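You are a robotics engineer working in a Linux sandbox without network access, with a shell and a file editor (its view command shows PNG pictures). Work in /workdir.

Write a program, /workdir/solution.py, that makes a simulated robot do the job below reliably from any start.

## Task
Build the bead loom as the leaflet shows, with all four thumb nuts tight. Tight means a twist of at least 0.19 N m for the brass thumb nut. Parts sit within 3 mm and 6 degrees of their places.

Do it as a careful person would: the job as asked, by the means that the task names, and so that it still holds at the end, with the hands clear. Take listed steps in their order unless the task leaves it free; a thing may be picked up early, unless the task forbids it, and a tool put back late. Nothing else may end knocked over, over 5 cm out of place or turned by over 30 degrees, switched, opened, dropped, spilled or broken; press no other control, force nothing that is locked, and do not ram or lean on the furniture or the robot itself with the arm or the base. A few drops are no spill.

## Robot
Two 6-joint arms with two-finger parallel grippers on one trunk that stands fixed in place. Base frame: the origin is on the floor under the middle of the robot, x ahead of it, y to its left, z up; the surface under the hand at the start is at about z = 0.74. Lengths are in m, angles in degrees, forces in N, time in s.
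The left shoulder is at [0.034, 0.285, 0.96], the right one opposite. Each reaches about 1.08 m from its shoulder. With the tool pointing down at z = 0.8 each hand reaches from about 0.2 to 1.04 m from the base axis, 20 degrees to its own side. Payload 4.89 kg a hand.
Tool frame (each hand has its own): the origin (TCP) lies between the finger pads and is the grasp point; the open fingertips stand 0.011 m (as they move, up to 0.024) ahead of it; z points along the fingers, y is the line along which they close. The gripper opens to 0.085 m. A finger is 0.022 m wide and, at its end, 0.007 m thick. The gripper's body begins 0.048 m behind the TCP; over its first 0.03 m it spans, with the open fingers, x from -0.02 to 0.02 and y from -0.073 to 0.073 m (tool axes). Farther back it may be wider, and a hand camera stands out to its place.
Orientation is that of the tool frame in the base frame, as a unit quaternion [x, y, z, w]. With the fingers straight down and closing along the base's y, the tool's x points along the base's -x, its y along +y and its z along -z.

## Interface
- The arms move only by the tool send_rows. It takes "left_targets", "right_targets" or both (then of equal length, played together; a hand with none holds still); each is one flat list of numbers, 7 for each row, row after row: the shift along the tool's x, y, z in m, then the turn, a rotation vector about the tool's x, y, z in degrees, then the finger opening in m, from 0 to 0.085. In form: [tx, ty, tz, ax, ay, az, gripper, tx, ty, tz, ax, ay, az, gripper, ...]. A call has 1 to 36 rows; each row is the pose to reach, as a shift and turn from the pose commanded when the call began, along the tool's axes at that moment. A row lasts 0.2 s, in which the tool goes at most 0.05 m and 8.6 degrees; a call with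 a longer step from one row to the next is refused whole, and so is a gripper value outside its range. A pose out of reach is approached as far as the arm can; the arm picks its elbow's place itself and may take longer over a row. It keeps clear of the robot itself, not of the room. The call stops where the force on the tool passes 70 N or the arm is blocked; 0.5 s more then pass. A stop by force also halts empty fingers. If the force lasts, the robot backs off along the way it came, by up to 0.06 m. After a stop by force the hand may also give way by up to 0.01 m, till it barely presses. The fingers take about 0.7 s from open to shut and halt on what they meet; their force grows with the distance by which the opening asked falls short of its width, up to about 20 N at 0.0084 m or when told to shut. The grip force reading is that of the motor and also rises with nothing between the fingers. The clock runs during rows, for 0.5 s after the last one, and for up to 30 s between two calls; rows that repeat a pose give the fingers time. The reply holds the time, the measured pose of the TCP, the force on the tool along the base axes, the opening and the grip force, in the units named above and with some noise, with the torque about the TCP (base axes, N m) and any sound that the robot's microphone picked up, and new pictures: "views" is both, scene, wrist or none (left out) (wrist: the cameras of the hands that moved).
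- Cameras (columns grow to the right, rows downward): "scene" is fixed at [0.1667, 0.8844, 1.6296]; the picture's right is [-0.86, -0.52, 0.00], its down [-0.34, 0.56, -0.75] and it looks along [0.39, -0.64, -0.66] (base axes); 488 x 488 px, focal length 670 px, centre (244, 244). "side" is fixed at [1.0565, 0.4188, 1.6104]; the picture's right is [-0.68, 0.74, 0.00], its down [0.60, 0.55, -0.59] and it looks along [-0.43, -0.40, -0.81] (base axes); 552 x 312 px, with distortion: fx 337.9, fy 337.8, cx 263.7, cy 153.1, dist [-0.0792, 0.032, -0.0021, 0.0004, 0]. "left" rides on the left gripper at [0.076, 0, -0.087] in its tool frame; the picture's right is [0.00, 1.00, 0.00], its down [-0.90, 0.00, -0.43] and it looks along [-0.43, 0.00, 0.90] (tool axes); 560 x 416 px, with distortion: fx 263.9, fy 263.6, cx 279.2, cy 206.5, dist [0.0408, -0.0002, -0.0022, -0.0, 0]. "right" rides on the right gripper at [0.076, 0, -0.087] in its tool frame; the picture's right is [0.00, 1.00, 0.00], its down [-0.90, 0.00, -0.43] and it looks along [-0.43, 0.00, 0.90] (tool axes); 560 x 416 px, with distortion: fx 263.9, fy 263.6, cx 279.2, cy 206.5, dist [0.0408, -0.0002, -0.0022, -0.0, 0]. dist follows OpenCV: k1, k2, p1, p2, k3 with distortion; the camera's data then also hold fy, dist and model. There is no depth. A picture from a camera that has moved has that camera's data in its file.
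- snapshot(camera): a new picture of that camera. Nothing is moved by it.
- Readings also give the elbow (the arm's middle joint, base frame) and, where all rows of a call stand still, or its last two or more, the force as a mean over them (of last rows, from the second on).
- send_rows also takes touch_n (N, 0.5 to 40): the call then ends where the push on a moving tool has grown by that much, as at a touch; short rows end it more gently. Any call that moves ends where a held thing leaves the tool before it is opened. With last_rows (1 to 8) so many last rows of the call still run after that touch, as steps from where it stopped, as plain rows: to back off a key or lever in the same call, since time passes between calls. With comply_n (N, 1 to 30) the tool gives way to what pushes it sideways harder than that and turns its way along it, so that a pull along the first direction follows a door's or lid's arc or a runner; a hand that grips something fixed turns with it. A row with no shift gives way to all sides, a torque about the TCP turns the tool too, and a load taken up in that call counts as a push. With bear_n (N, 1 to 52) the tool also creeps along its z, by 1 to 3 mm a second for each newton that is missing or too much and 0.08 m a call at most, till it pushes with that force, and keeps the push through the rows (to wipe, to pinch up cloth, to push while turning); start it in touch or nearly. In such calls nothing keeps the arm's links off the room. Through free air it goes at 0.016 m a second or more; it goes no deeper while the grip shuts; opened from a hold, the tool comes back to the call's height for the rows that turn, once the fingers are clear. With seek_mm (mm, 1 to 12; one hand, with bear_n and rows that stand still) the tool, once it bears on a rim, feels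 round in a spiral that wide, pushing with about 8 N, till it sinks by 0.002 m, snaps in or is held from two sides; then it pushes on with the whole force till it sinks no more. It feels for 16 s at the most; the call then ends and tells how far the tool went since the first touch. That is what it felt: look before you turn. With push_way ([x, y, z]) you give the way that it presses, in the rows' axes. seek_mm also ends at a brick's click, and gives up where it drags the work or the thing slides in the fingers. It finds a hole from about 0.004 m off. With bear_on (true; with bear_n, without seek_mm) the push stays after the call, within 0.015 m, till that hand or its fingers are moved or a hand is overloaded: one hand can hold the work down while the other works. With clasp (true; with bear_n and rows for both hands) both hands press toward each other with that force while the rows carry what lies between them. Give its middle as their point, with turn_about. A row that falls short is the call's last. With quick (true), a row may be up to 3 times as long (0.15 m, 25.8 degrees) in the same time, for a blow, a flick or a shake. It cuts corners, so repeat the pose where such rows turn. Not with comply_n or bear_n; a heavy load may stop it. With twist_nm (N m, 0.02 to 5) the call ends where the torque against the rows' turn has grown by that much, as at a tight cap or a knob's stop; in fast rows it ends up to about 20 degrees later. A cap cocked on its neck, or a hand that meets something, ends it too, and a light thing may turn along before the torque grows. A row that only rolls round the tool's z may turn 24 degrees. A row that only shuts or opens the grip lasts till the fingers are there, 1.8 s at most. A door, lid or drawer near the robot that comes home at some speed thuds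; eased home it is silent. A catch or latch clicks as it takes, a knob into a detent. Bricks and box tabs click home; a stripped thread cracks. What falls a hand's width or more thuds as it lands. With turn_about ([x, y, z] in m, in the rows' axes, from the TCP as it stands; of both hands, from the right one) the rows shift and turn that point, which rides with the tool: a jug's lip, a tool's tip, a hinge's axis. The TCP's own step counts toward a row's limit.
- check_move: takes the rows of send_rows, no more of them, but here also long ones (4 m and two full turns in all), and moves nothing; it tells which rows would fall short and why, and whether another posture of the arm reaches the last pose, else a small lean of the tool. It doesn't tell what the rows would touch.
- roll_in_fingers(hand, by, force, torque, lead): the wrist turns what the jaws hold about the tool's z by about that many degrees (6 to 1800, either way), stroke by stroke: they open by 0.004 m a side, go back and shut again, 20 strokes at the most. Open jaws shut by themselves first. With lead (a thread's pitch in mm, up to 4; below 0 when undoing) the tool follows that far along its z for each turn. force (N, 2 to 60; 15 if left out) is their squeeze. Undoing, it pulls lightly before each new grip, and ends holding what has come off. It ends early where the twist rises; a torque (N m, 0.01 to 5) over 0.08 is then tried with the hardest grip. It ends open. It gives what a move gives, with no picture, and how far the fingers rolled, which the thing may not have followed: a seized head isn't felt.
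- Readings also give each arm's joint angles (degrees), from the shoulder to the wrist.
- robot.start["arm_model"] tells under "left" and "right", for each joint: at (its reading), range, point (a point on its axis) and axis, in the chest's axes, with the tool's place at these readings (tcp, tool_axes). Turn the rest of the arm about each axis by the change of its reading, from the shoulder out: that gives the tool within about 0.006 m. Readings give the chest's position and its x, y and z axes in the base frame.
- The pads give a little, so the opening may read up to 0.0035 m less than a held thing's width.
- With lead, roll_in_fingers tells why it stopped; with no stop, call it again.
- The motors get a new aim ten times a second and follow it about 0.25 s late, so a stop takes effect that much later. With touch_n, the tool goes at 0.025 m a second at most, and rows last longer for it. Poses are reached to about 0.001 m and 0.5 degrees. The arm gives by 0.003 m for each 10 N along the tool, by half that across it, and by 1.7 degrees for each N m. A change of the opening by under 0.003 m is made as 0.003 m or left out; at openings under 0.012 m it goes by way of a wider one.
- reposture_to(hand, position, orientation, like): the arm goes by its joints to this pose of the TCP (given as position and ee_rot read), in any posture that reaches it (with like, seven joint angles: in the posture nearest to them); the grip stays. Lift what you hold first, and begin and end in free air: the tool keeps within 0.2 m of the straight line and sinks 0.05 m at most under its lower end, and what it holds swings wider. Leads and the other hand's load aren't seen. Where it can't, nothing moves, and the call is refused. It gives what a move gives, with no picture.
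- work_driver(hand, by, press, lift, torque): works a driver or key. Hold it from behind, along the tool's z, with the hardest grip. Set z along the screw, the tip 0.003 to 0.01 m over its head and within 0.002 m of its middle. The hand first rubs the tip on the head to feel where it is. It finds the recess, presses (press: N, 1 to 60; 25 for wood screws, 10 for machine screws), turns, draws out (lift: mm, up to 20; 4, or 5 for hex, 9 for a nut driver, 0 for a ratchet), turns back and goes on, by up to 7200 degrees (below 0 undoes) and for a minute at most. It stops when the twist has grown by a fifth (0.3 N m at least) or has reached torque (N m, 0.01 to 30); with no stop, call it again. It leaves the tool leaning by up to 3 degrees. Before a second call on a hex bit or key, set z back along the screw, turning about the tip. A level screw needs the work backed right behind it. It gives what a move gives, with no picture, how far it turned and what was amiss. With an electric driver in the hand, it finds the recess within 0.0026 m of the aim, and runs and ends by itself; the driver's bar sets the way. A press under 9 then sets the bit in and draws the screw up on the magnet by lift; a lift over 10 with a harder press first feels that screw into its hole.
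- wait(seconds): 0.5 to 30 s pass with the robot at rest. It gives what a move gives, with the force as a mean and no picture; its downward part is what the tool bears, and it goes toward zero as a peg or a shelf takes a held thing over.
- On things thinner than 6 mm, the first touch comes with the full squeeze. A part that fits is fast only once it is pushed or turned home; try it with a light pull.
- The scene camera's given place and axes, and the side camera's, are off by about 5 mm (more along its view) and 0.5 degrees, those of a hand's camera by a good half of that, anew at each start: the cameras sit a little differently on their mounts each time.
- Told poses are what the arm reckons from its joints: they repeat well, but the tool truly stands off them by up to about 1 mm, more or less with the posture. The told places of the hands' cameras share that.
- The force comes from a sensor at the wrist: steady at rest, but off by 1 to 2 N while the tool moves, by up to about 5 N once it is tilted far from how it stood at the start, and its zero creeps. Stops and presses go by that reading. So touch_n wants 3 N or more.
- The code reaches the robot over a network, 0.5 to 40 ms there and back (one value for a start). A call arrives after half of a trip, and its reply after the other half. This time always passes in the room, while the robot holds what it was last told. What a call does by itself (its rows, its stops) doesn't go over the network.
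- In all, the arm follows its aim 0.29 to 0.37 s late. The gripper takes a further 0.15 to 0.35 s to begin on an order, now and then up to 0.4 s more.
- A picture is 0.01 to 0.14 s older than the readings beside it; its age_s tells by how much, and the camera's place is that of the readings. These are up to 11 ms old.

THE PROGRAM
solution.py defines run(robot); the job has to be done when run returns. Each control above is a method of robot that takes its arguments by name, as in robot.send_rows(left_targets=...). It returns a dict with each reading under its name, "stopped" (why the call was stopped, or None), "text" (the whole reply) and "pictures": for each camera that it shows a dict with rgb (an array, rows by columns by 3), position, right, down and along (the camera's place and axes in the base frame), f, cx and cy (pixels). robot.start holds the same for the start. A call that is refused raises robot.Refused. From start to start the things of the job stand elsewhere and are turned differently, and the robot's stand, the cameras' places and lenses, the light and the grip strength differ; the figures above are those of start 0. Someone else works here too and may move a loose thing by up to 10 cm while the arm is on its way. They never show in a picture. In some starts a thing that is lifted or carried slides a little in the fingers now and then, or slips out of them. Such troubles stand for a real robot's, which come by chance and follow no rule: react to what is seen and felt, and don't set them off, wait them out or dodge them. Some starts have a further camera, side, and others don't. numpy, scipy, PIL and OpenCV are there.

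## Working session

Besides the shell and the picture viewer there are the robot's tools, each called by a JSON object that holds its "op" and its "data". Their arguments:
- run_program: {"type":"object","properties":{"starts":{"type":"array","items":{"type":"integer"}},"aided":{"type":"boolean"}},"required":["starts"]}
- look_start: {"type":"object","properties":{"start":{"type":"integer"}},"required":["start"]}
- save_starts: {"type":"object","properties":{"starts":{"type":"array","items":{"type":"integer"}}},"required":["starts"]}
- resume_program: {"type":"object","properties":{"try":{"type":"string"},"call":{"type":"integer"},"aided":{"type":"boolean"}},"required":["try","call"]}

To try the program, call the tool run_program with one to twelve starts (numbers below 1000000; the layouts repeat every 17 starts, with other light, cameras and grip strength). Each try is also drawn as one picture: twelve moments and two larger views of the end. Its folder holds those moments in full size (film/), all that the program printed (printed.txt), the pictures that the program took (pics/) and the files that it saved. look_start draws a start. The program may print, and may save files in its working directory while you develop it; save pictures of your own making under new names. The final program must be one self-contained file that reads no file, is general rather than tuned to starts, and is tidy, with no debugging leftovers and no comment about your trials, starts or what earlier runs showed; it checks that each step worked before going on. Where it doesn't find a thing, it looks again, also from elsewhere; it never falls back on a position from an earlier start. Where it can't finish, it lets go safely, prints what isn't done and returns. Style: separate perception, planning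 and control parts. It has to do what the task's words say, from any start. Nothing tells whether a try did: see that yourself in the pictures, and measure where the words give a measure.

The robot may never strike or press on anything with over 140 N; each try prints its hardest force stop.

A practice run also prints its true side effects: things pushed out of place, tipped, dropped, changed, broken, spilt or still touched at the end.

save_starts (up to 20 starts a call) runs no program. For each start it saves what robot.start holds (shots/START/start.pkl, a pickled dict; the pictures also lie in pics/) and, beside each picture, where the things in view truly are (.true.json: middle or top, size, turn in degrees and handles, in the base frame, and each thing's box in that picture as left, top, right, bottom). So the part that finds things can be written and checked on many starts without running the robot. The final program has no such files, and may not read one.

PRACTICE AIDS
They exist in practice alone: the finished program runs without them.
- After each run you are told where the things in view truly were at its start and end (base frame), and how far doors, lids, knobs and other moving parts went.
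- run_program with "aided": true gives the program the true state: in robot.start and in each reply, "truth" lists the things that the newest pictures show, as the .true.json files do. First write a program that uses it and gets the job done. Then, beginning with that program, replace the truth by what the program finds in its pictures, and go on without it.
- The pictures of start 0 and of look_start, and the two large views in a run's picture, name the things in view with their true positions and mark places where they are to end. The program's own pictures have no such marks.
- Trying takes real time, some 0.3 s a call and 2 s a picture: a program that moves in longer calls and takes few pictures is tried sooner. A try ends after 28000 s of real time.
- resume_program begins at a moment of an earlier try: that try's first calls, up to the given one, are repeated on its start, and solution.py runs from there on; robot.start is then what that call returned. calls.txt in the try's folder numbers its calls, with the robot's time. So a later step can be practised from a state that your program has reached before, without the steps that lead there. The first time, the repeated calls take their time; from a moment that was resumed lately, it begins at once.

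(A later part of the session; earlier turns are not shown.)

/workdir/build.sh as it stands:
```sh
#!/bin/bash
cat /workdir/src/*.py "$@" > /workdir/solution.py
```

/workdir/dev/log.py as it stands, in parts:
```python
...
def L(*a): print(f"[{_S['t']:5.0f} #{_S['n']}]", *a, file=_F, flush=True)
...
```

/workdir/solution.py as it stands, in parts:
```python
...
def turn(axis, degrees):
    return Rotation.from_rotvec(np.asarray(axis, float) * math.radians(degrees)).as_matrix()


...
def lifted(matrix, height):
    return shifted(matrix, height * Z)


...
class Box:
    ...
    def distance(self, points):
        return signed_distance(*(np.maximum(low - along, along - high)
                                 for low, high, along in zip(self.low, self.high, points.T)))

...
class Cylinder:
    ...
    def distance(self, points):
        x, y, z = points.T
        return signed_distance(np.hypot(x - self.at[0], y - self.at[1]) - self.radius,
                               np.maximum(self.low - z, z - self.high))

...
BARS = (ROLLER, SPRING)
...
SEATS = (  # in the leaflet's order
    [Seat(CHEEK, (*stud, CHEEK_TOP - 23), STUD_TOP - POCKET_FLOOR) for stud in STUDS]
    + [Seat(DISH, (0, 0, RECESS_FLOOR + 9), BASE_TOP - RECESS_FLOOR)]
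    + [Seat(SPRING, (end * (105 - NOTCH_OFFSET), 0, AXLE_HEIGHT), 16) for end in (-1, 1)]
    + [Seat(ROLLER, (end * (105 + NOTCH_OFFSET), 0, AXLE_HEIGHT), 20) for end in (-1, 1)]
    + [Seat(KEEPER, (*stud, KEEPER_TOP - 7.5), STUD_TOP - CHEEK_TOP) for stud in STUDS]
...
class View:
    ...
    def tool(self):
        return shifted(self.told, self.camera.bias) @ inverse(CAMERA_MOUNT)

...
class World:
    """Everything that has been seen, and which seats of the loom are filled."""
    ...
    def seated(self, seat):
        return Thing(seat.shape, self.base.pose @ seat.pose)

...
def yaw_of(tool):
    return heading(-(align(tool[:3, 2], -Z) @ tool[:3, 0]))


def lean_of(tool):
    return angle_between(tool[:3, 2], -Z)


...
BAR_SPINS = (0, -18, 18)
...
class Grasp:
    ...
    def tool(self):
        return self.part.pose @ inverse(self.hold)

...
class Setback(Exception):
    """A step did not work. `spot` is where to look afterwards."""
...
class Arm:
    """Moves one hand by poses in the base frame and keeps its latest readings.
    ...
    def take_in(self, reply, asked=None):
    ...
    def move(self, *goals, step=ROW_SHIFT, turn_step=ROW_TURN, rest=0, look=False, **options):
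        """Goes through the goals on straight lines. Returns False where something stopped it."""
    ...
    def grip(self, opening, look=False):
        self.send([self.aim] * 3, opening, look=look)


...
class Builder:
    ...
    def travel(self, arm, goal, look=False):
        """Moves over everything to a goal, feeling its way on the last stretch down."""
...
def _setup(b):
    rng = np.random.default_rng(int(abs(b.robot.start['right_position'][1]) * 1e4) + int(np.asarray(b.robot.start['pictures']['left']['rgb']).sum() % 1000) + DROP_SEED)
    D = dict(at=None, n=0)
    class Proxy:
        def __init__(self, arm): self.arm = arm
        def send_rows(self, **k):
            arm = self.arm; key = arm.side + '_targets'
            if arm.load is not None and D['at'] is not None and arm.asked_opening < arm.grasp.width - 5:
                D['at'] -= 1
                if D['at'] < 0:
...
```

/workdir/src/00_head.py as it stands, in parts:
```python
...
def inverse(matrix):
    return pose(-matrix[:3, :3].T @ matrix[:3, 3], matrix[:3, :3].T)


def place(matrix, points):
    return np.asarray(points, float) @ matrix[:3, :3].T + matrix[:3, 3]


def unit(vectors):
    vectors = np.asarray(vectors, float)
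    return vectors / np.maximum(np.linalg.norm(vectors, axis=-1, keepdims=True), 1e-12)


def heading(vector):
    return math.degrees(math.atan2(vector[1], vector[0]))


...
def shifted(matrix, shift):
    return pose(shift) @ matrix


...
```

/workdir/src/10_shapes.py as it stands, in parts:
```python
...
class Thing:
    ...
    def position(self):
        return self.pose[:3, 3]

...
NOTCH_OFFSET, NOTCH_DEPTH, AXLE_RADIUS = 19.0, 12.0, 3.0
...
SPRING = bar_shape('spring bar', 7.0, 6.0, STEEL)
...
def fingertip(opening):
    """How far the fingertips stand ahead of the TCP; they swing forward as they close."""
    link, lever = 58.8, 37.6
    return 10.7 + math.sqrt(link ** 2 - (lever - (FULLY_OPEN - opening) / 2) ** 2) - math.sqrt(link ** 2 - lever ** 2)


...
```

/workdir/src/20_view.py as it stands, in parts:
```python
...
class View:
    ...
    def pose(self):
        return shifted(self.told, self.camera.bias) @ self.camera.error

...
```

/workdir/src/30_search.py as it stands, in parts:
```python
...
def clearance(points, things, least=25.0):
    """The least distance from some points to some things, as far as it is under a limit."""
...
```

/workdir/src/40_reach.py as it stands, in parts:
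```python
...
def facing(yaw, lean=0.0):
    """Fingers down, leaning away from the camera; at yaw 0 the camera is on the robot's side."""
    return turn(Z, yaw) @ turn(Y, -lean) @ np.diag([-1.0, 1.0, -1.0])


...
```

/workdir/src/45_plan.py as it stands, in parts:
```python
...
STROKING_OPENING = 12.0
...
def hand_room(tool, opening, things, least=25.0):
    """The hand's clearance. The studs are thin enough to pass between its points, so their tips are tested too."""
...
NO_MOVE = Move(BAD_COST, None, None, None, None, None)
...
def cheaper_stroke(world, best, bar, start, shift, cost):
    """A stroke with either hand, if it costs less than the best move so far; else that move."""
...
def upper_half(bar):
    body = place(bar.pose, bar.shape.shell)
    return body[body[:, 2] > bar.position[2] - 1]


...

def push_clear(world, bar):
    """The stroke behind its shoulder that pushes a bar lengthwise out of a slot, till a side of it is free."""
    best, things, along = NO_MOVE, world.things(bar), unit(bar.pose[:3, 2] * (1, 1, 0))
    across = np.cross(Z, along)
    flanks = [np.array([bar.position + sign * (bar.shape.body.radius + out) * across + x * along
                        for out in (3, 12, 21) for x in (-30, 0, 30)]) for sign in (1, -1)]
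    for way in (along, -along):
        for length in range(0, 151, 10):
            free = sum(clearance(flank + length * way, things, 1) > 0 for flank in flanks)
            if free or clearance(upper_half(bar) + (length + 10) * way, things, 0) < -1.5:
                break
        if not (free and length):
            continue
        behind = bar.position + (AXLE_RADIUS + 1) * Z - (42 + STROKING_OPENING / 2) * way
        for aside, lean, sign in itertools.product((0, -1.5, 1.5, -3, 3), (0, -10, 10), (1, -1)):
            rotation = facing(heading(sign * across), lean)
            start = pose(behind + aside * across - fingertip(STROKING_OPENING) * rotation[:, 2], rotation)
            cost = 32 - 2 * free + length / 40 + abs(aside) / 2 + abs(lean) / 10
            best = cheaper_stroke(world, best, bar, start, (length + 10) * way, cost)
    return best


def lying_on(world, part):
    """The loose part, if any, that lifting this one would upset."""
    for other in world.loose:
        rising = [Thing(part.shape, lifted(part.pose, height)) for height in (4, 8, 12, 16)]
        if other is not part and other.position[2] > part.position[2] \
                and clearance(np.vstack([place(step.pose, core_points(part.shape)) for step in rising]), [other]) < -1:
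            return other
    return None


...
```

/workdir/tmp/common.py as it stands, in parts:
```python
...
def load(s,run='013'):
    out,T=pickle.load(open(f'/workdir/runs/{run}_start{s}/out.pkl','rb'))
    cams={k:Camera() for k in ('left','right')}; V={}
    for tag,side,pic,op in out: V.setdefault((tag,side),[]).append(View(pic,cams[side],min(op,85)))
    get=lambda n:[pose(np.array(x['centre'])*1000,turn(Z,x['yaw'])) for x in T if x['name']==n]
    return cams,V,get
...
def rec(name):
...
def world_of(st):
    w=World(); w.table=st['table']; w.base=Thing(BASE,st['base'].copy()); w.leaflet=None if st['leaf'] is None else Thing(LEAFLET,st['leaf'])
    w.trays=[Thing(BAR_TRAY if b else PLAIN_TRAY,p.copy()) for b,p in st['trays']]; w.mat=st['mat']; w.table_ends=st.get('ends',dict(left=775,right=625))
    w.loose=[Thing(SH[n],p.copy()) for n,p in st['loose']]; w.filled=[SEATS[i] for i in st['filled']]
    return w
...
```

```bash
cd /workdir && export OMP_NUM_THREADS=1; cat > tmp/x11.py <<'E'
exec(open('/workdir/tmp/common.py').read())
w=world_of(pickle.load(open('tmp/st_028_start37.pkl','rb'))); bar=[p for p in w.loose if p.shape is SPRING][0]; B=inverse(w.base.pose)
things, along = w.things(bar), unit(bar.pose[:3, 2] * (1, 1, 0)); across = np.cross(Z, along)
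flanks = [np.array([bar.position + sign * (bar.shape.body.radius + out) * across + x * along for out in (3, 12, 21) for x in (-30, 0, 30)]) for sign in (1, -1)]
for way in (along,-along):
    print(B[:3,:3]@way,[(l,[round(float(clearance(f+l*way,things,1)),1) for f in flanks],round(float(clearance(upper_half(bar)+(l+10)*way,things,0)),1)) for l in range(0,151,20)])
    behind = bar.position + (AXLE_RADIUS + 1) * Z - (42 + STROKING_OPENING / 2) * way
    for lean in (0,-10,10):
        rotation = facing(heading(across), lean)
        print(lean,[[ (round(float(hand_room(shifted(pose(behind + aside * across - fingertip(STROKING_OPENING) * rotation[:, 2], rotation),l*way),12,things)),1)) for l in (0,40,80)] for aside in (-3,-1.5,0,1.5,3)])
print([ (t.shape.name,round(float(clearance(upper_half(bar),[t])),1)) for t in things])
E
python3 tmp/x11.py
```

```text
[-0.04 -1.    0.  ] [(0, [-6.9, 1.0], 0.0), (20, [-6.9, 1.0], 0.0), (40, [-6.9, 1.0], 0.0), (60, [-6.9, 1.0], 0.0), (80, [-6.9, 0.5], 0.0), (100, [1.0, 1.0], 0.0), (120, [1.0, 1.0], -14.8), (140, [-4.5, -4.5], -29.9)]
0 [[-0.3, 0.1, 0.6], [-1.1, -0.3, 1.0], [-2.6, -1.8, -0.4], [-4.1, -3.3, -1.9], [-5.6, -4.8, -3.4]]
-10 [[-3.9, -4.0, -1.3], [-4.2, -4.1, -2.6], [-4.0, -3.3, -4.1], [-5.0, -4.8, -4.0], [-6.1, -5.7, -4.9]]
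10 [[-0.6, -1.0, -1.0], [-1.0, -1.0, -1.0], [-1.9, -1.2, 0.3], [-3.4, -2.7, -1.2], [-4.9, -4.2, -2.7]]
[ 0.04  1.   -0.  ] [(0, [-6.9, 1.0], 0.0), (20, [-6.9, 0.8], 0.0), (40, [-6.9, 0.6], 0.0), (60, [-6.9, 0.3], 0.0), (80, [-2.6, -1.0], 0.0), (100, [1.0, -0.1], 0.0), (120, [1.0, -0.4], 0.0), (140, [1.0, -0.6], 0.0)]
0 [[0.8, 0.3, -0.1], [1.0, 0.2, -1.2], [0.1, -1.3, -2.7], [-1.4, -2.8, -4.2], [-2.9, -4.3, -5.7]]
-10 [[-1.3, -3.5, -2.0], [-2.0, -3.5, -2.6], [-2.1, -4.2, -4.1], [-2.8, -4.2, -5.1], [-4.3, -5.2, -6.0]]
10 [[-1.0, -1.0, -0.8], [-1.0, -1.0, -1.0], [0.5, -0.6, -2.0], [-0.7, -2.1, -3.5], [-2.2, -3.6, -5.0]]
[('loom base', 1.7), ('leaflet', 25.0), ('tray', 4.0), ('tray', 25.0), ('nut', 25.0), ('nut', 25.0), ('keeper', 25.0), ('keeper', 25.0), ('keeper', 25.0), ('keeper', 25.0), ('roller', 25.0), ('nut', 25.0), ('nut', 24.6), ('roller', 25.0), ('cheek', 21.9), ('cheek', 17.9), ('cheek', 25.0), ('cheek', 25.0), ('dish', 25.0), ('spring bar', 25.0)]
```

```bash
cd /workdir && export OMP_NUM_THREADS=1; python3 - <<'E'
s=open('src/45_plan.py').read()
a=s.index("def push_clear"); b=s.index("def lying_on")
s=s[:a]+'''def push_clear(world, bar):
    """The stroke behind its shoulder that pushes a bar lengthwise out of a slot, till a side of it is free."""
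    best, things, along = NO_MOVE, world.things(bar), unit(bar.pose[:3, 2] * (1, 1, 0))
    across, upper = np.cross(Z, along), upper_half(bar)
    flanks = [np.vstack([upper + sign * shift * across for shift in (6, 12)]) for sign in (1, -1)]
    for way in (along, -along):
        for length in range(0, 151, 10):
            free = sum(clearance(flank + length * way, things, 0) > -0.5 for flank in flanks)
            if free or clearance(upper + (length + 10) * way, things, 0) < -1.5:
                break
        if not (free and length):
            continue
        behind = bar.position + (AXLE_RADIUS + 1 + fingertip(STROKING_OPENING)) * Z - (42 + STROKING_OPENING / 2) * way
        for aside, sign in itertools.product(np.arange(-4.5, 5, 1.5), (1, -1)):
            start = pose(behind + aside * across, facing(heading(sign * across)))
            best = cheaper_stroke(world, best, bar, start, (length + 10) * way, 32 - 2 * free + abs(aside) / 2)
    return best


'''+s[b:]
open('src/45_plan.py','w').write(s)
E
python3 tmp/x10.py; awk 'length>120' src/*.py
```

```text
Stroke 41.0 right [-159.87    8.42    6.91] 5.9s
  start [-164.56  -39.44   35.2 ] end [-160.33   80.48   35.18] z [-0. -0. -1.] yaw 89.93437522358984 room [np.float64(0.8), np.float64(-0.6)]
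Stroke 22.9 right [-155.76  124.95    6.89] 5.5s
  start [-154.76  124.92   36.17] end [-130.77  124.07   36.17] z [-0. -0. -1.] yaw 89.93437522358984 room [np.float64(2.0), np.float64(22.9)]
Move 25.5 right [-143.76  124.52    6.89] 4.8s
```

```bash
cd /workdir && export OMP_NUM_THREADS=1; cat dev/stop.py; python3 - <<'E'
exec(open('/workdir/tmp/common.py').read())
seen={}
for d in sorted(glob.glob('runs/01[89]_*')+glob.glob('runs/028_*')):
    s=int(d.split('start')[1])
    if s%17 in seen: continue
    for tag,no,V,T,k in rec(d[5:]):
        w=world_of(k['after']); B=inverse(w.base.pose)
        seen[s%17]=[round(float(clearance(place(w.base.pose,[(x,y,10) for x in(-150,150) for y in (-40,0,40)]),[t],200))) for t in sorted(w.trays,key=lambda t:t.position[1])]; break
print(sorted(seen.items()))
E
```

```text
# ---- development: stop early
def _setup(b):
    old = b.world.open_seats
    adv = Builder.advance
    def advance(self, seat):
        if SEATS.index(seat) >= STOP_AT: raise SystemExit
        adv(self, seat)
    Builder.advance = advance
    build = b.build
    def safe():
        try: build()
        except SystemExit: pass
    b.build = safe
STOP_AT = 7
[(0, [29, 43]), (1, [42, 25]), (2, [35, 66]), (3, [20, 73]), (4, [61, 23]), (5, [29, 64]), (6, [52, 24]), (7, [54, 34]), (8, [28, 37]), (9, [51, 39]), (10, [33, 38]), (11, [45, 40]), (12, [29, 41]), (13, [38, 43]), (14, [33, 32]), (15, [26, 34]), (16, [54, 30])]
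```

```bash
cd /workdir && export OMP_NUM_THREADS=1; cat > dev/slot.py <<'E'

# ---- development: bars dropped into the slot beside the base; one faked heavy lift; early stop
def _setup(b):
    old = Builder.pick; done = set(); take_in = Arm.take_in; F = dict(fake=0, n=0)
    def faked(self, reply, asked=None):
        take_in(self, reply, asked)
        if self.load is not None: self.weight += F['fake']
    Arm.take_in = faked
    still = World.still_there
    def st(self, *a):
        F['w0'] = {s: a_.weight for s, a_ in b.arms.items()}; return still(self, *a)
    World.still_there = st
    def pick(self, arm, grasp):
        F['n'] += 1; F['fake'] = 5 * (F['n'] == 2 and b.robot.start['right_position'][1] < -0.29)
        old(self, arm, grasp); L(f' weight {arm.weight - F["w0"][arm.side]:.1f}'); w = self.world; shape = grasp.part.shape
        if shape in BARS and shape not in done:
            done.add(shape); tray = min(w.trays, key=lambda t: t.position[1]); end = -np.sign(w.base.pose[1, 0])
            gap = tray.distance([place(w.base.pose, (150 * end, 0, 8))])[0]
            seat = w.seated(SEATS[5]).pose; goal = pose(place(w.base.pose, ((150 + gap / 2) * end, 0, 62)), seat[:3, :3])
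            ends = [goal @ pose(rotation=turn(Y, yaw) @ turn(Z, spin)) @ inverse(arm.load.pose) for yaw in (0, 180) for spin in BAR_SPINS]
            e = min(ends, key=lambda e: lean_of(e) + abs(yaw_of(e)) / 30); self.travel(arm, lifted(e, 20)); L('SLOT', shape.name, f'gap {gap:.0f}')
            if hand_room(e, 30, w.things()) > 1: arm.move(e, step=3, touch_n=5)
            arm.grip(grasp.width + 8); arm.load = None; raise Setback('dropped in slot', arm.tool[:3, 3])
    Builder.pick = pick
    adv, build = Builder.advance, b.build
    def advance(self, seat):
        if SEATS.index(seat) >= 9: raise SystemExit
        adv(self, seat)
    Builder.advance = advance
    def safe():
        try: build()
        except SystemExit: pass
    b.build = safe
E
./build.sh dev/log.py dev/slot.py && python3 -c "import ast;ast.parse(open('solution.py').read())"
```

```text
(no output)
```

{"op": "run_program", "data": {"starts": [37,32,25,17,27,30], "aided": true}}

```text
start 37: the program ran to its end; ended at 1158 s after 327 calls; force stops 0; side effects: none; picture: runs/029_start37/film.png
truly, at the start (base frame, m): loom base middle [0.763, -0.137, 0.783], turned -88.0 degrees; loom cheek middle [0.64, 0.135, 0.769], turned -83.0 degrees; axle keeper middle [0.629, 0.229, 0.753], turned -83.0 degrees; loom cheek middle [0.698, 0.142, 0.769], turned -83.0 degrees; axle keeper middle [0.687, 0.236, 0.753], turned -83.0 degrees; loom cheek middle [0.756, 0.149, 0.769], turned -83.0 degrees; axle keeper middle [0.744, 0.243, 0.753], turned -83.0 degrees; loom cheek middle [0.813, 0.156, 0.769], turned -83.0 degrees; axle keeper middle [0.802, 0.25, 0.753], turned -83.0 degrees; warp roller middle [0.765, -0.341, 0.762], turned -91.0 degrees; spring bar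 middle [0.764, -0.385, 0.762], turned -91.0 degrees; warp roller middle [0.764, -0.429, 0.762], turned -91.0 degrees; spring bar middle [0.738, -0.482, 0.753], turned 118.0 degrees; bead dish middle [0.647, -0.467, 0.755], turned -1.0 degrees; brass thumb nut middle [0.61, -0.54, 0.747], turned 30.0 degrees; brass thumb nut middle [0.624, -0.391, 0.753], turned 89.0 degrees
truly, at the end (base frame, m): loom base middle [0.763, -0.137, 0.783], turned -88.0 degrees; loom cheek middle [0.727, -0.243, 0.782], turned -88.0 degrees; axle keeper middle [0.629, 0.229, 0.753], turned -83.0 degrees; loom cheek middle [0.806, -0.241, 0.782], turned -88.0 degrees; axle keeper middle [0.687, 0.236, 0.753], turned -83.0 degrees; loom cheek middle [0.799, -0.03, 0.782], turned -88.0 degrees; axle keeper middle [0.744, 0.243, 0.753], turned -83.0 degrees; loom cheek middle [0.72, -0.033, 0.782], turned -88.0 degrees; axle keeper middle [0.802, 0.25, 0.753], turned -83.0 degrees; warp roller middle [0.76, -0.012, 0.796], turned -88.0 degrees; spring bar middle [0.76, -0.05, 0.796], turned 92.0 degrees; warp roller middle [0.768, -0.261, 0.796], turned -88.0 degrees; spring bar middle [0.767, -0.223, 0.796], turned 92.0 degrees; bead dish middle [0.764, -0.137, 0.768], turned -88.0 degrees; brass thumb nut middle [0.61, -0.54, 0.747], turned 30.0 degrees; brass thumb nut middle [0.624, -0.391, 0.753], turned 89.0 degrees
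Trying again: more than the cheek came up with the hand.
Trying again: dropped in slot.
Trying again: there is no spring bar to take where one was seen.
Trying again: dropped in slot.

start 32: the program ran to its end; ended at 1079 s after 303 calls; force stops 0; side effects: none; picture: runs/029_start32/film.png
truly, at the start (base frame, m): loom base middle [0.661, -0.086, 0.783], turned -86.0 degrees; loom cheek middle [0.527, 0.175, 0.769], turned -95.0 degrees; axle keeper middle [0.536, 0.269, 0.753], turned -95.0 degrees; loom cheek middle [0.585, 0.17, 0.769], turned -95.0 degrees; axle keeper middle [0.593, 0.264, 0.753], turned -95.0 degrees; loom cheek middle [0.643, 0.165, 0.769], turned -95.0 degrees; axle keeper middle [0.651, 0.259, 0.753], turned -95.0 degrees; loom cheek middle [0.701, 0.16, 0.769], turned -95.0 degrees; axle keeper middle [0.709, 0.254, 0.753], turned -95.0 degrees; warp roller middle [0.71, -0.298, 0.762], turned -90.0 degrees; spring bar middle [0.71, -0.342, 0.762], turned -90.0 degrees; warp roller middle [0.71, -0.386, 0.762], turned -90.0 degrees; spring bar middle [0.71, -0.43, 0.762], turned -90.0 degrees; bead dish middle [0.594, -0.425, 0.755], turned 0.0 degrees; brass thumb nut middle [0.57, -0.305, 0.753], turned 90.0 degrees; brass thumb nut middle [0.57, -0.35, 0.753], turned 90.0 degrees
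truly, at the end (base frame, m): loom base middle [0.661, -0.086, 0.783], turned -86.0 degrees; loom cheek middle [0.615, 0.016, 0.782], turned -86.0 degrees; axle keeper middle [0.536, 0.269, 0.753], turned -95.0 degrees; loom cheek middle [0.694, 0.021, 0.782], turned -86.0 degrees; axle keeper middle [0.593, 0.264, 0.753], turned -95.0 degrees; loom cheek middle [0.628, -0.194, 0.782], turned 93.0 degrees; axle keeper middle [0.651, 0.259, 0.753], turned -95.0 degrees; loom cheek middle [0.708, -0.188, 0.782], turned -86.0 degrees; axle keeper middle [0.709, 0.254, 0.753], turned -95.0 degrees; warp roller middle [0.654, 0.038, 0.796], turned 94.0 degrees; spring bar middle [0.656, -0.001, 0.796], turned -86.0 degrees; warp roller middle [0.67, -0.21, 0.796], turned -86.0 degrees; spring bar middle [0.667, -0.172, 0.796], turned -87.0 degrees; bead dish middle [0.66, -0.087, 0.768], turned -86.0 degrees; brass thumb nut middle [0.57, -0.305, 0.753], turned 90.0 degrees; brass thumb nut middle [0.57, -0.35, 0.753], turned 90.0 degrees
Trying again: more than the cheek came up with the hand.
Trying again: dropped in slot.
Trying again: there is no spring bar to take where one was seen.
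Trying again: dropped in slot.

start 25: the program ran to its end; ended at 1109 s after 327 calls; force stops 0; side effects: none; picture: runs/029_start25/film.png
truly, at the start (base frame, m): loom base middle [0.768, -0.115, 0.783], turned -73.0 degrees; loom cheek middle [0.617, 0.153, 0.769], turned -96.0 degrees; axle keeper middle [0.628, 0.246, 0.753], turned -96.0 degrees; loom cheek middle [0.675, 0.147, 0.769], turned -96.0 degrees; axle keeper middle [0.685, 0.24, 0.753], turned -96.0 degrees; loom cheek middle [0.732, 0.14, 0.769], turned -96.0 degrees; axle keeper middle [0.743, 0.234, 0.753], turned -96.0 degrees; loom cheek middle [0.79, 0.134, 0.769], turned -96.0 degrees; axle keeper middle [0.8, 0.227, 0.753], turned -96.0 degrees; warp roller middle [0.754, -0.334, 0.762], turned -85.0 degrees; spring bar middle [0.758, -0.378, 0.762], turned -85.0 degrees; warp roller middle [0.762, -0.422, 0.762], turned -85.0 degrees; spring bar middle [0.766, -0.466, 0.762], turned -85.0 degrees; bead dish middle [0.628, -0.463, 0.755], turned 102.0 degrees; brass thumb nut middle [0.616, -0.354, 0.753], turned 95.0 degrees; brass thumb nut middle [0.62, -0.398, 0.753], turned 95.0 degrees
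truly, at the end (base frame, m): loom base middle [0.768, -0.115, 0.783], turned -73.0 degrees; loom cheek middle [0.7, -0.026, 0.782], turned -73.0 degrees; axle keeper middle [0.628, 0.246, 0.753], turned -96.0 degrees; loom cheek middle [0.76, -0.228, 0.782], turned 106.0 degrees; axle keeper middle [0.685, 0.24, 0.753], turned -96.0 degrees; loom cheek middle [0.837, -0.205, 0.782], turned -73.0 degrees; axle keeper middle [0.743, 0.234, 0.753], turned -96.0 degrees; loom cheek middle [0.776, -0.004, 0.782], turned -73.0 degrees; axle keeper middle [0.8, 0.227, 0.753], turned -96.0 degrees; warp roller middle [0.733, 0.004, 0.796], turned -73.0 degrees; spring bar middle [0.744, -0.033, 0.796], turned -74.0 degrees; warp roller middle [0.804, -0.234, 0.796], turned -73.0 degrees; spring bar middle [0.793, -0.198, 0.796], turned -73.0 degrees; bead dish middle [0.768, -0.116, 0.768], turned 107.0 degrees; brass thumb nut middle [0.615, -0.354, 0.753], turned 95.0 degrees; brass thumb nut middle [0.62, -0.398, 0.753], turned 95.0 degrees
Trying again: more than the cheek came up with the hand.
Trying again: the dish has moved.
Trying again: dropped in slot.
Trying again: dropped in slot.

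start 17: the program ran to its end; ended at 2304 s after 482 calls; force stops 0; side effects: none; picture: runs/029_start17/film.png
truly, at the start (base frame, m): loom base middle [0.734, -0.026, 0.783], turned -95.0 degrees; loom cheek middle [0.616, 0.213, 0.769], turned -77.0 degrees; axle keeper middle [0.595, 0.305, 0.753], turned -77.0 degrees; loom cheek middle [0.672, 0.226, 0.769], turned -77.0 degrees; axle keeper middle [0.651, 0.318, 0.753], turned -77.0 degrees; loom cheek middle [0.729, 0.239, 0.769], turned -77.0 degrees; axle keeper middle [0.708, 0.331, 0.753], turned -77.0 degrees; loom cheek middle [0.785, 0.252, 0.769], turned -77.0 degrees; axle keeper middle [0.764, 0.344, 0.753], turned -77.0 degrees; warp roller middle [0.756, -0.24, 0.762], turned -88.0 degrees; spring bar middle [0.591, -0.448, 0.747], turned -125.0 degrees; warp roller middle [0.758, -0.328, 0.762], turned -88.0 degrees; spring bar middle [0.713, -0.464, 0.747], turned 68.0 degrees; bead dish middle [0.642, -0.349, 0.755], turned 180.0 degrees; brass thumb nut middle [0.616, -0.251, 0.753], turned 92.0 degrees; brass thumb nut middle [0.617, -0.296, 0.753], turned 92.0 degrees
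truly, at the end (base frame, m): loom base middle [0.734, -0.026, 0.783], turned -95.0 degrees; loom cheek middle [0.764, -0.134, 0.782], turned -95.0 degrees; axle keeper middle [0.595, 0.305, 0.753], turned -77.0 degrees; loom cheek middle [0.685, -0.127, 0.782], turned -95.0 degrees; axle keeper middle [0.651, 0.318, 0.753], turned -77.0 degrees; loom cheek middle [0.783, 0.076, 0.782], turned -95.0 degrees; axle keeper middle [0.708, 0.331, 0.753], turned -77.0 degrees; loom cheek middle [0.703, 0.082, 0.782], turned -95.0 degrees; axle keeper middle [0.764, 0.344, 0.753], turned -77.0 degrees; warp roller middle [0.756, -0.24, 0.762], turned -88.0 degrees; spring bar middle [0.726, -0.112, 0.796], turned -95.0 degrees; warp roller middle [0.758, -0.328, 0.762], turned -88.0 degrees; spring bar middle [0.72, -0.194, 0.747], turned 86.0 degrees; bead dish middle [0.734, -0.025, 0.768], turned -95.0 degrees; brass thumb nut middle [0.616, -0.251, 0.753], turned 92.0 degrees; brass thumb nut middle [0.617, -0.296, 0.753], turned 92.0 degrees
Trying again: dropped in slot.
Trying again: the fingers did not close on the spring bar.
Trying again: the fingers did not close on the spring bar.
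Trying again: the fingers did not close on the spring bar.
Trying again: the fingers did not close on the spring bar.
Trying again: the fingers did not close on the spring bar.
Trying again: the fingers did not close on the spring bar.
Trying again: the fingers did not close on the spring bar.
Trying again: the fingers did not close on the spring bar.
Trying again: the fingers did not close on the spring bar.
Trying again: the fingers did not close on the spring bar.
Trying again: the fingers did not close on the spring bar.
Trying again: the fingers did not close on the spring bar.
Trying again: the fingers did not close on the spring bar.
Trying again: the fingers did not close on the spring bar.
Trying again: the fingers did not close on the spring bar.
Trying again: the fingers did not close on the spring bar.
Trying again: the fingers did not close on the spring bar.
Trying again: the fingers did not close on the spring bar.

start 27: the program ran to its end; ended at 978 s after 299 calls; force stops 0; side effects: none; picture: runs/029_start27/film.png
truly, at the start (base frame, m): loom base middle [0.556, 0.024, 0.783], turned -84.0 degrees; loom cheek middle [0.421, 0.282, 0.769], turned -92.0 degrees; axle keeper middle [0.425, 0.375, 0.753], turned -92.0 degrees; loom cheek middle [0.479, 0.279, 0.769], turned -92.0 degrees; axle keeper middle [0.483, 0.373, 0.753], turned -92.0 degrees; loom cheek middle [0.537, 0.277, 0.769], turned -92.0 degrees; axle keeper middle [0.541, 0.371, 0.753], turned -92.0 degrees; loom cheek middle [0.595, 0.275, 0.769], turned -92.0 degrees; axle keeper middle [0.599, 0.369, 0.753], turned -92.0 degrees; warp roller middle [0.608, -0.201, 0.762], turned -94.0 degrees; spring bar middle [0.605, -0.245, 0.762], turned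 -94.0 degrees; warp roller middle [0.601, -0.289, 0.762], turned -94.0 degrees; spring bar middle [0.592, -0.409, 0.747], turned 55.0 degrees; bead dish middle [0.483, -0.319, 0.755], turned -4.0 degrees; brass thumb nut middle [0.5, -0.185, 0.753], turned -114.0 degrees; brass thumb nut middle [0.462, -0.259, 0.753], turned -4.0 degrees
truly, at the end (base frame, m): loom base middle [0.556, 0.024, 0.783], turned -84.0 degrees; loom cheek middle [0.505, 0.124, 0.782], turned -84.0 degrees; axle keeper middle [0.425, 0.375, 0.753], turned -92.0 degrees; loom cheek middle [0.585, 0.133, 0.782], turned -84.0 degrees; axle keeper middle [0.483, 0.373, 0.753], turned -92.0 degrees; loom cheek middle [0.527, -0.085, 0.782], turned -84.0 degrees; axle keeper middle [0.541, 0.371, 0.753], turned -92.0 degrees; loom cheek middle [0.607, -0.076, 0.782], turned -84.0 degrees; axle keeper middle [0.599, 0.369, 0.753], turned -92.0 degrees; warp roller middle [0.543, 0.147, 0.796], turned 96.0 degrees; spring bar middle [0.547, 0.11, 0.796], turned -84.0 degrees; warp roller middle [0.569, -0.099, 0.796], turned -84.0 degrees; spring bar middle [0.565, -0.062, 0.796], turned 96.0 degrees; bead dish middle [0.556, 0.024, 0.768], turned -84.0 degrees; brass thumb nut middle [0.501, -0.186, 0.753], turned -114.0 degrees; brass thumb nut middle [0.462, -0.259, 0.753], turned -4.0 degrees
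Trying again: dropped in slot.
Trying again: dropped in slot.
Trying again: the roller slipped.

start 30: the program ran to its end; ended at 1723 s after 437 calls; force stops 0; side effects: none; picture: runs/029_start30/film.png
truly, at the start (base frame, m): loom base middle [0.821, -0.056, 0.783], turned -93.0 degrees; loom cheek middle [0.67, 0.2, 0.769], turned -90.0 degrees; axle keeper middle [0.67, 0.294, 0.753], turned -90.0 degrees; loom cheek middle [0.728, 0.2, 0.769], turned -90.0 degrees; axle keeper middle [0.728, 0.294, 0.753], turned -90.0 degrees; loom cheek middle [0.786, 0.2, 0.769], turned -90.0 degrees; axle keeper middle [0.786, 0.294, 0.753], turned -90.0 degrees; loom cheek middle [0.844, 0.2, 0.769], turned -90.0 degrees; axle keeper middle [0.844, 0.294, 0.753], turned -90.0 degrees; warp roller middle [0.813, -0.279, 0.762], turned -96.0 degrees; spring bar middle [0.808, -0.323, 0.762], turned -96.0 degrees; warp roller middle [0.803, -0.367, 0.762], turned -96.0 degrees; spring bar middle [0.798, -0.411, 0.762], turned -96.0 degrees; bead dish middle [0.684, -0.393, 0.755], turned -6.0 degrees; brass thumb nut middle [0.673, -0.271, 0.753], turned 84.0 degrees; brass thumb nut middle [0.662, -0.452, 0.749], turned -56.0 degrees
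truly, at the end (base frame, m): loom base middle [0.821, -0.055, 0.783], turned -93.0 degrees; loom cheek middle [0.776, -0.159, 0.782], turned -93.0 degrees; axle keeper middle [0.67, 0.294, 0.753], turned -90.0 degrees; loom cheek middle [0.865, 0.048, 0.782], turned -93.0 degrees; axle keeper middle [0.728, 0.294, 0.753], turned -90.0 degrees; loom cheek middle [0.786, 0.051, 0.782], turned -92.0 degrees; axle keeper middle [0.786, 0.294, 0.753], turned -90.0 degrees; loom cheek middle [0.856, -0.162, 0.782], turned -93.0 degrees; axle keeper middle [0.844, 0.294, 0.753], turned -90.0 degrees; warp roller middle [0.826, 0.069, 0.796], turned -92.0 degrees; spring bar middle [0.825, 0.031, 0.796], turned -93.0 degrees; warp roller middle [0.817, -0.179, 0.796], turned -93.0 degrees; spring bar middle [0.817, -0.142, 0.796], turned -93.0 degrees; bead dish middle [0.821, -0.055, 0.768], turned 87.0 degrees; brass thumb nut middle [0.673, -0.271, 0.753], turned 84.0 degrees; brass thumb nut middle [0.662, -0.452, 0.749], turned -56.0 degrees
Trying again: more than the cheek came up with the hand.
Trying again: dropped in slot.
Trying again: the fingers did not close on the spring bar.
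Trying again: the fingers did not close on the spring bar.
Trying again: the fingers did not close on the spring bar.
Trying again: the fingers did not close on the spring bar.
Trying again: the fingers did not close on the spring bar.
Trying again: the fingers did not close on the spring bar.
Trying again: the fingers did not close on the spring bar.
Trying again: dropped in slot.
```

```bash
cd /workdir; ls; wc -l src/*.py; cat build.sh; grep -v "^\[.*\]    \." runs/029_start17/log.txt | head -120
```

```text
build.sh
dev
log.txt
old
pics
rec.pkl
runs
shots
solution.py
src
start0
tmp
   152 src/00_head.py
   290 src/10_shapes.py
   330 src/20_view.py
   272 src/30_search.py
   142 src/35_world.py
    85 src/40_reach.py
   362 src/45_plan.py
    98 src/50_arm.py
   427 src/60_build.py
  2158 total
#!/bin/bash
cat /workdir/src/*.py "$@" > /workdir/solution.py
[   65 #23]  inspect [ 708.7 -313.7] 210 missing ['cheek', 'cheek', 'cheek', 'cheek', 'keeper', 'keeper', 'keeper', 'keeper'] 26s
[  107 #29]  inspect [694.3 280.1] 210 missing [] 7s
[  107 #29] survey [735.  -25.4 739.6] 85.1 bias [ 1.  -0.1 -1. ] trays 2 ends 810.0 675.0 missing []
[  129 #33]  inspect [617.3 214. ] 120 missing [] 2s
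[  129 #33] PLAN 0 cheek right seat cost 1.1 lean 0 w 64 open 78 yaw 13 tilt 0->0 endlean 0 at [617.1 213.8 768.6] truth-est [-1.1 -0.8  0.4] yaw -77.0 tilt 0
[  139 #36]  hover True [0. 0. 0.] 0.93
[  144 #38]  held  [-0.1 -0.1 -0.1] pitch 0.1 0.83->0.90 w 64.0 truth-est [-1.2 -0.7  0.4] yaw -77.0 tilt 0
[  146 #39]  weight 0.5
[  150 #41]  held  [ 0.  -0.   0.1] pitch 0.4 0.85->0.87 w 64.0 truth-est [-1.3 -0.9  0.3] yaw -95.0 tilt 1
[  158 #43]  inserted 0.4 in 4 calls
[  175 #50]  SEATED 0 True 0.84 [0.3 0.3 0.4] truth-est [-2.  -0.5  0.4] yaw -95.0 tilt 0
[  190 #54]  inspect [673.7 226.9] 120 missing [] 2s
[  190 #54] PLAN 1 cheek left seat cost 0.1 lean 0 w 64 open 78 yaw 13 tilt 0->0 endlean 0 at [673.6 226.9 768.7] truth-est [-1.6 -0.9  0.3] yaw -77.0 tilt 0
[  200 #57]  hover True [-0.  -0.   0.1] 0.95
[  205 #59]  held  [-0.3 -0.   0.1] pitch 0.5 0.80->0.89 w 64.0 truth-est [-1.6 -1.   0.3] yaw -77.0 tilt 0
[  207 #60]  weight 1.3
[  211 #62]  held  [-0.1 -0.   0.1] pitch -0.4 0.84->0.86 w 64.0 truth-est [-1.3 -0.3  0. ] yaw -95.0 tilt 0
[  220 #64]  inserted 0.1 in 4 calls
[  236 #71]  SEATED 1 True 0.87 [0.5 0.5 0.3] truth-est [-1.3 -0.3  0.4] yaw -95.0 tilt 0
[  247 #74]  inspect [730.2 239.9] 120 missing [] 2s
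[  247 #74] PLAN 2 cheek left seat cost 0.1 lean 0 w 64 open 78 yaw 13 tilt 0->0 endlean 0 at [730.1 240.  768.6] truth-est [-1.1 -1.   0.4] yaw -77.0 tilt 0
[  257 #77]  hover True [0.  0.1 0.1] 0.95
[  262 #79]  held  [-0.2 -0.  -0.1] pitch 0.3 0.75->0.88 w 64.0 truth-est [-1.1 -0.8  0.3] yaw -77.0 tilt 0
[  264 #80]  weight 1.2
[  267 #82]  held  [ 0.  -0.   0.2] pitch 0.2 0.83->0.86 w 64.0 truth-est [-1.2 -1.   0.5] yaw -95.0 tilt 0
[  275 #84]  inserted 0.2 in 4 calls
[  292 #91]  SEATED 2 True 0.85 [0.1 0.4 0.8] truth-est [-0.7  0.   0.4] yaw -95.0 tilt 0
[  301 #94]  inspect [786.6 253. ] 120 missing [] 1s
[  301 #94] PLAN 3 cheek left seat cost 0.1 lean 0 w 64 open 78 yaw 13 tilt 0->0 endlean 0 at [786.5 253.  768.6] truth-est [-1.5 -1.   0.4] yaw -77.0 tilt 0
[  311 #97]  hover True [ 0.1 -0.   0.1] 0.94
[  316 #99]  held  [-0.2  0.1 -0. ] pitch 0.2 0.80->0.88 w 64.0 truth-est [-1.5 -0.3  0.3] yaw -77.0 tilt 0
[  319 #100]  weight 0.8
[  322 #102]  held  [-0.1  0.   0.2] pitch 0.0 0.84->0.85 w 64.0 truth-est [-1.3 -0.2  0.8] yaw -95.0 tilt 1
[  330 #104]  inserted 0.2 in 4 calls
[  347 #111]  SEATED 3 True 0.86 [ 0.2 -0.   0.1] truth-est [-0.9 -0.8  0.4] yaw -95.0 tilt 0
[  362 #115]  inspect [ 642.6 -348.6] 120 missing [] 5s
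[  362 #115] PLAN 4 dish right seat cost 1.4 lean 0 w 50 open 64 yaw -0 tilt 0->0 endlean 0 at [ 642.9 -348.3  755.3] truth-est [-0.9 -0.7 -0.3] yaw 180.0 tilt 0
[  376 #118]  hover True [0. 0. 0.] 0.85
[  381 #120]  held  [-0.3 -0.   0.2] pitch 0.6 0.50->0.52 w 50.0 truth-est [-0.9 -0.8 -0.3] yaw 180.0 tilt 0
[  383 #121]  weight 0.8
[  390 #123]  held  [0.1 0.1 0.1] pitch -0.9 0.40->0.48 w 50.0 truth-est [-1.  -1.  -0.5] yaw -95.0 tilt 0
[  393 #125]  inserted 0.7 in 4 calls
[  408 #132]  track True 3 [ 0.2 -0.6  0. ] 0.03 0.88
[  408 #132]  SEATED 4 True 0.90 [0.9 0.7 0.8] truth-est [-1.   0.4  0.4] yaw -95.0 tilt 0
[  420 #135]  inspect [ 714.3 -464.8] 120 missing [] 2s
[  420 #135] PLAN 5 spring bar right seat cost 1.4 lean 0 w 14 open 28 yaw -21 tilt 0->0 endlean 0 at [ 714.3 -463.9  746.6] truth-est [-1.3 -0.1  0.4] yaw 68.0 tilt 20
[  431 #138]  hover True [ 0.1 -0.1  0. ] 0.88
[  436 #140]  held  [ 0.  -0.2 -0.4] pitch 1.6 0.53->0.55 w 14.0 truth-est [-1.5 -0.1  0.4] yaw 68.0 tilt 19
[  438 #141]  weight 0.3
[  443 #143] SLOT spring bar gap 33
[  447 #145] SETBACK dropped in slot [ 720.7 -191.7  820.4]
[  461 #150]  inspect [ 720.7 -191.7] 210 missing [] 28s
[  501 #153]  inspect [ 592.  -448.1] 120 missing [] 2s
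[  501 #153] PLAN 5 spring bar right seat cost 2.4 lean 0 w 14 open 28 yaw -35 tilt 0->0 endlean 0 at [ 592.  -447.4  746.6] truth-est [-1.  -0.6  0.4] yaw -125.0 tilt 124
[  512 #156]  hover True [ 0.3 -0.1  0.1] 0.82
[  517 #158]  held  [ 0.   0.  -1.4] pitch 2.0 0.53->0.55 w 13.6 truth-est [-1.5 -0.8  0.3] yaw -125.0 tilt 124
[  519 #159]  weight 1.4
[  524 #161]  held  [-0.   0.3  2.7] pitch -3.2 0.45->0.46 w 13.6 truth-est [-1.6 -0.8 -1.7] yaw -95.0 tilt 124
[  528 #163]  inserted 0.1 in 4 calls
[  546 #170]  SEATED 5 True 0.66 [0.3 1.6 0.7] truth-est [-1.8 -0.8  0.4] yaw -95.0 tilt 126
[  561 #173]  inspect [ 722.  -194.4] 120 missing [] 10s
[  561 #173] PLAN 6 spring bar right seat cost 58.3 lean 0 w 14 open 18 yaw -4 tilt 0->18 endlean 0 at [ 721.4 -194.1  746.6] truth-est [-1.4  0.1  0.4] yaw 86.0 tilt 52
[  586 #176]  hover True [0.1 0.3 0. ] 0.50
[  588 #177]  stop [-178.9   -1.1   39.6] yaw -4.2 F [-1.1 -0.4  0.7] Tz -0.03 w 18.0  the force on the tool changed by as much as was a
[  591 #179] SETBACK the fingers did not close on the spring bar [ 721.5 -193.8  746.6]
[  604 #184]  inspect [ 721.5 -193.8] 210 missing [] 26s
[  643 #187]  inspect [ 721.2 -194.5] 120 missing [] 9s
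[  643 #187] PLAN 6 spring bar right seat cost 62.8 lean 0 w 14 open 18 yaw -4 tilt 0->18 endlean 0 at [ 721.5 -193.8  746.6] truth-est [-1.5 -0.2  0.4] yaw 86.0 tilt 52
[  666 #190]  hover True [0. 0. 0.] 0.52
[  668 #191]  stop [-179.8   -0.3   39.3] yaw -4.1 F [-0.2 -0.6  1.5] Tz 0.01 w 17.6  the force on the tool changed by as much as was a
[  671 #193] SETBACK the fingers did not close on the spring bar [ 721.5 -193.8  746.6]
[  685 #198]  inspect [ 721.5 -193.8] 210 missing [] 30s
[  723 #201]  inspect [ 722.  -194.4] 120 missing [] 8s
[  723 #201] PLAN 6 spring bar right seat cost 60.3 lean 0 w 14 open 18 yaw -4 tilt 0->18 endlean 0 at [ 721.4 -194.   746.5] truth-est [-1.4  0.   0.5] yaw 86.0 tilt 52
[  746 #204]  hover True [0.3 0.1 0. ] 0.51
[  748 #205]  stop [-179.2    9.8   39.4] yaw -4.4 F [-0.2 -0.9  1.3] Tz 0.0 w 18.0  the force on the tool changed by as much as was a
[  751 #207] SETBACK the fingers did not close on the spring bar [ 721.6 -193.9  746.5]
[  766 #212]  inspect [ 721.6 -193.9] 210 missing [] 34s
[  804 #215]  inspect [ 721.7 -194.3] 120 missing [] 10s
[  804 #215] PLAN 6 spring bar right seat cost 64.8 lean 0 w 14 open 18 yaw -4 tilt 0->0 endlean 0 at [ 721.1 -194.1  746.5] truth-est [-1.1  0.1  0.5] yaw 86.0 tilt 52
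[  829 #218]  hover True [ 0.4 -0.1  0. ] 0.48
[  832 #219]  stop [-169.3   -0.5   41.4] yaw -4.0 F [-1.  -0.1  2.2] Tz 0.02 w 18.4  the force on the tool changed by as much as was a
[  834 #221] SETBACK the fingers did not close on the spring bar [ 721.5 -194.2  746.5]
[  848 #226]  inspect [ 721.5 -194.2] 210 missing [] 24s
[  886 #229]  inspect [ 721.6 -194.5] 120 missing [] 10s
[  886 #229] PLAN 6 spring bar right seat cost 62.3 lean 0 w 14 open 18 yaw -4 tilt 0->18 endlean 0 at [ 722.  -193.8  746.5] truth-est [-2.  -0.2  0.5] yaw 86.0 tilt 52
[  910 #232]  hover True [-0.1  0.   0. ] 0.48
[  912 #233]  stop [-179.3  -11.    39.1] yaw -4.2 F [-0.6 -0.4  1.6] Tz 0.01 w 17.6  the force on the tool changed by as much as was a
[  915 #235] SETBACK the fingers did not close on the spring bar [ 721.9 -193.8  746.5]
[  961 #253]  inspect [ 708.8 -313.7] 210 missing [] 33s
[ 1006 #257]  inspect [694.3 280.3] 210 missing [] 5s
[ 1006 #257] survey [735.1 -25.6 739.6] 85.3 bias [ 1.  -0.1 -1. ] trays 2 ends 820.0 680.0 missing []
[ 1025 #261]  inspect [ 721.9 -193.8] 210 missing [] 31s
[ 1064 #264]  inspect [ 721.6 -194.5] 120 missing [] 8s
[ 1064 #264] PLAN 6 spring bar right seat cost 66.0 lean 0 w 14 open 18 yaw -4 tilt 0->18 endlean 0 at [ 721.2 -194.1  746.5] truth-est [-1.2  0.1  0.5] yaw 86.0 tilt 52
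[ 1088 #267]  hover True [0.3 0.1 0. ] 0.51
[ 1090 #268]  stop [-179.6    9.7   39.3] yaw -4.3 F [-0.7  0.   2.2] Tz -0.01 w 18.0  the force on the tool changed by as much as was a
[ 1093 #270] SETBACK the fingers did not close on the spring bar [ 721.5 -194.   746.5]
[ 1108 #275]  inspect [ 721.5 -194. ] 210 missing [] 28s
[ 1146 #278]  inspect [ 722.  -194.3] 120 missing [] 10s
[ 1146 #278] PLAN 6 spring bar right seat cost 61.9 lean 0 w 14 open 18 yaw -4 tilt 0->18 endlean 0 at [ 721.2 -194.1  746.6] truth-est [-1.2  0.1  0.4] yaw 86.0 tilt 52
[ 1172 #281]  hover True [0.1 0.3 0. ] 0.57
[ 1175 #282]  stop [-179.6   20.4   39.2] yaw -4.5 F [-0.9  0.2  1.6] Tz 0.01 w 18.0  the force on the tool changed by as much as was a
[ 1178 #284] SETBACK the fingers did not close on the spring bar [ 721.4 -193.9  746.6]
[ 1191 #289]  inspect [ 721.4 -193.9] 210 missing [] 32s
[ 1230 #292]  inspect [ 721.  -194.5] 120 missing [] 9s
[ 1230 #292] PLAN 6 spring bar right seat cost 67.0 lean 0 w 14 open 18 yaw -4 tilt 0->18 endlean 0 at [ 721.5 -194.   746.6] truth-est [-1.5 -0.   0.4] yaw 86.0 tilt 52
[ 1254 #295]  hover True [0.2 0.1 0. ] 0.54
[ 1257 #296]  stop [-179.8   20.    39.3] yaw -4.3 F [-1.3  0.   2.4] Tz -0.02 w 18.0  the force on the tool changed by as much as was a
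[ 1260 #298] SETBACK the fingers did not close on the spring bar [ 721.7 -193.8  746.6]
[ 1274 #303]  inspect [ 721.7 -193.8] 210 missing [] 32s
[ 1313 #306]  inspect [ 721.8 -194.2] 120 missing [] 11s
[ 1313 #306] PLAN 6 spring bar right seat cost 72.5 lean 0 w 14 open 18 yaw -4 tilt 0->0 endlean 0 at [ 722.  -194.   746.5] truth-est [-2.   0.   0.5] yaw 86.0 tilt 52
[ 1340 #309]  hover True [-0.  -0.1 -0. ] 0.47
[ 1342 #310]  stop [-169.    -1.    41.2] yaw -4.1 F [-1.1  0.3  2. ] Tz 0.02 w 18.0  the force on the tool changed by as much as was a
[ 1345 #312] SETBACK the fingers did not close on the spring bar [ 722.  -194.1  746.5]
[ 1360 #317]  inspect [ 722.  -194.1] 210 missing [] 38s
[ 1399 #320]  inspect [ 721.7 -194.2] 120 missing [] 12s
[ 1399 #320] PLAN 6 spring bar right seat cost 70.4 lean 0 w 14 open 18 yaw -4 tilt 0->0 endlean 0 at [ 721.2 -193.9  746.6] truth-est [-1.2 -0.1  0.4] yaw 86.0 tilt 52
[ 1427 #323]  hover True [ 0.1 -0.1  0. ] 0.42
```

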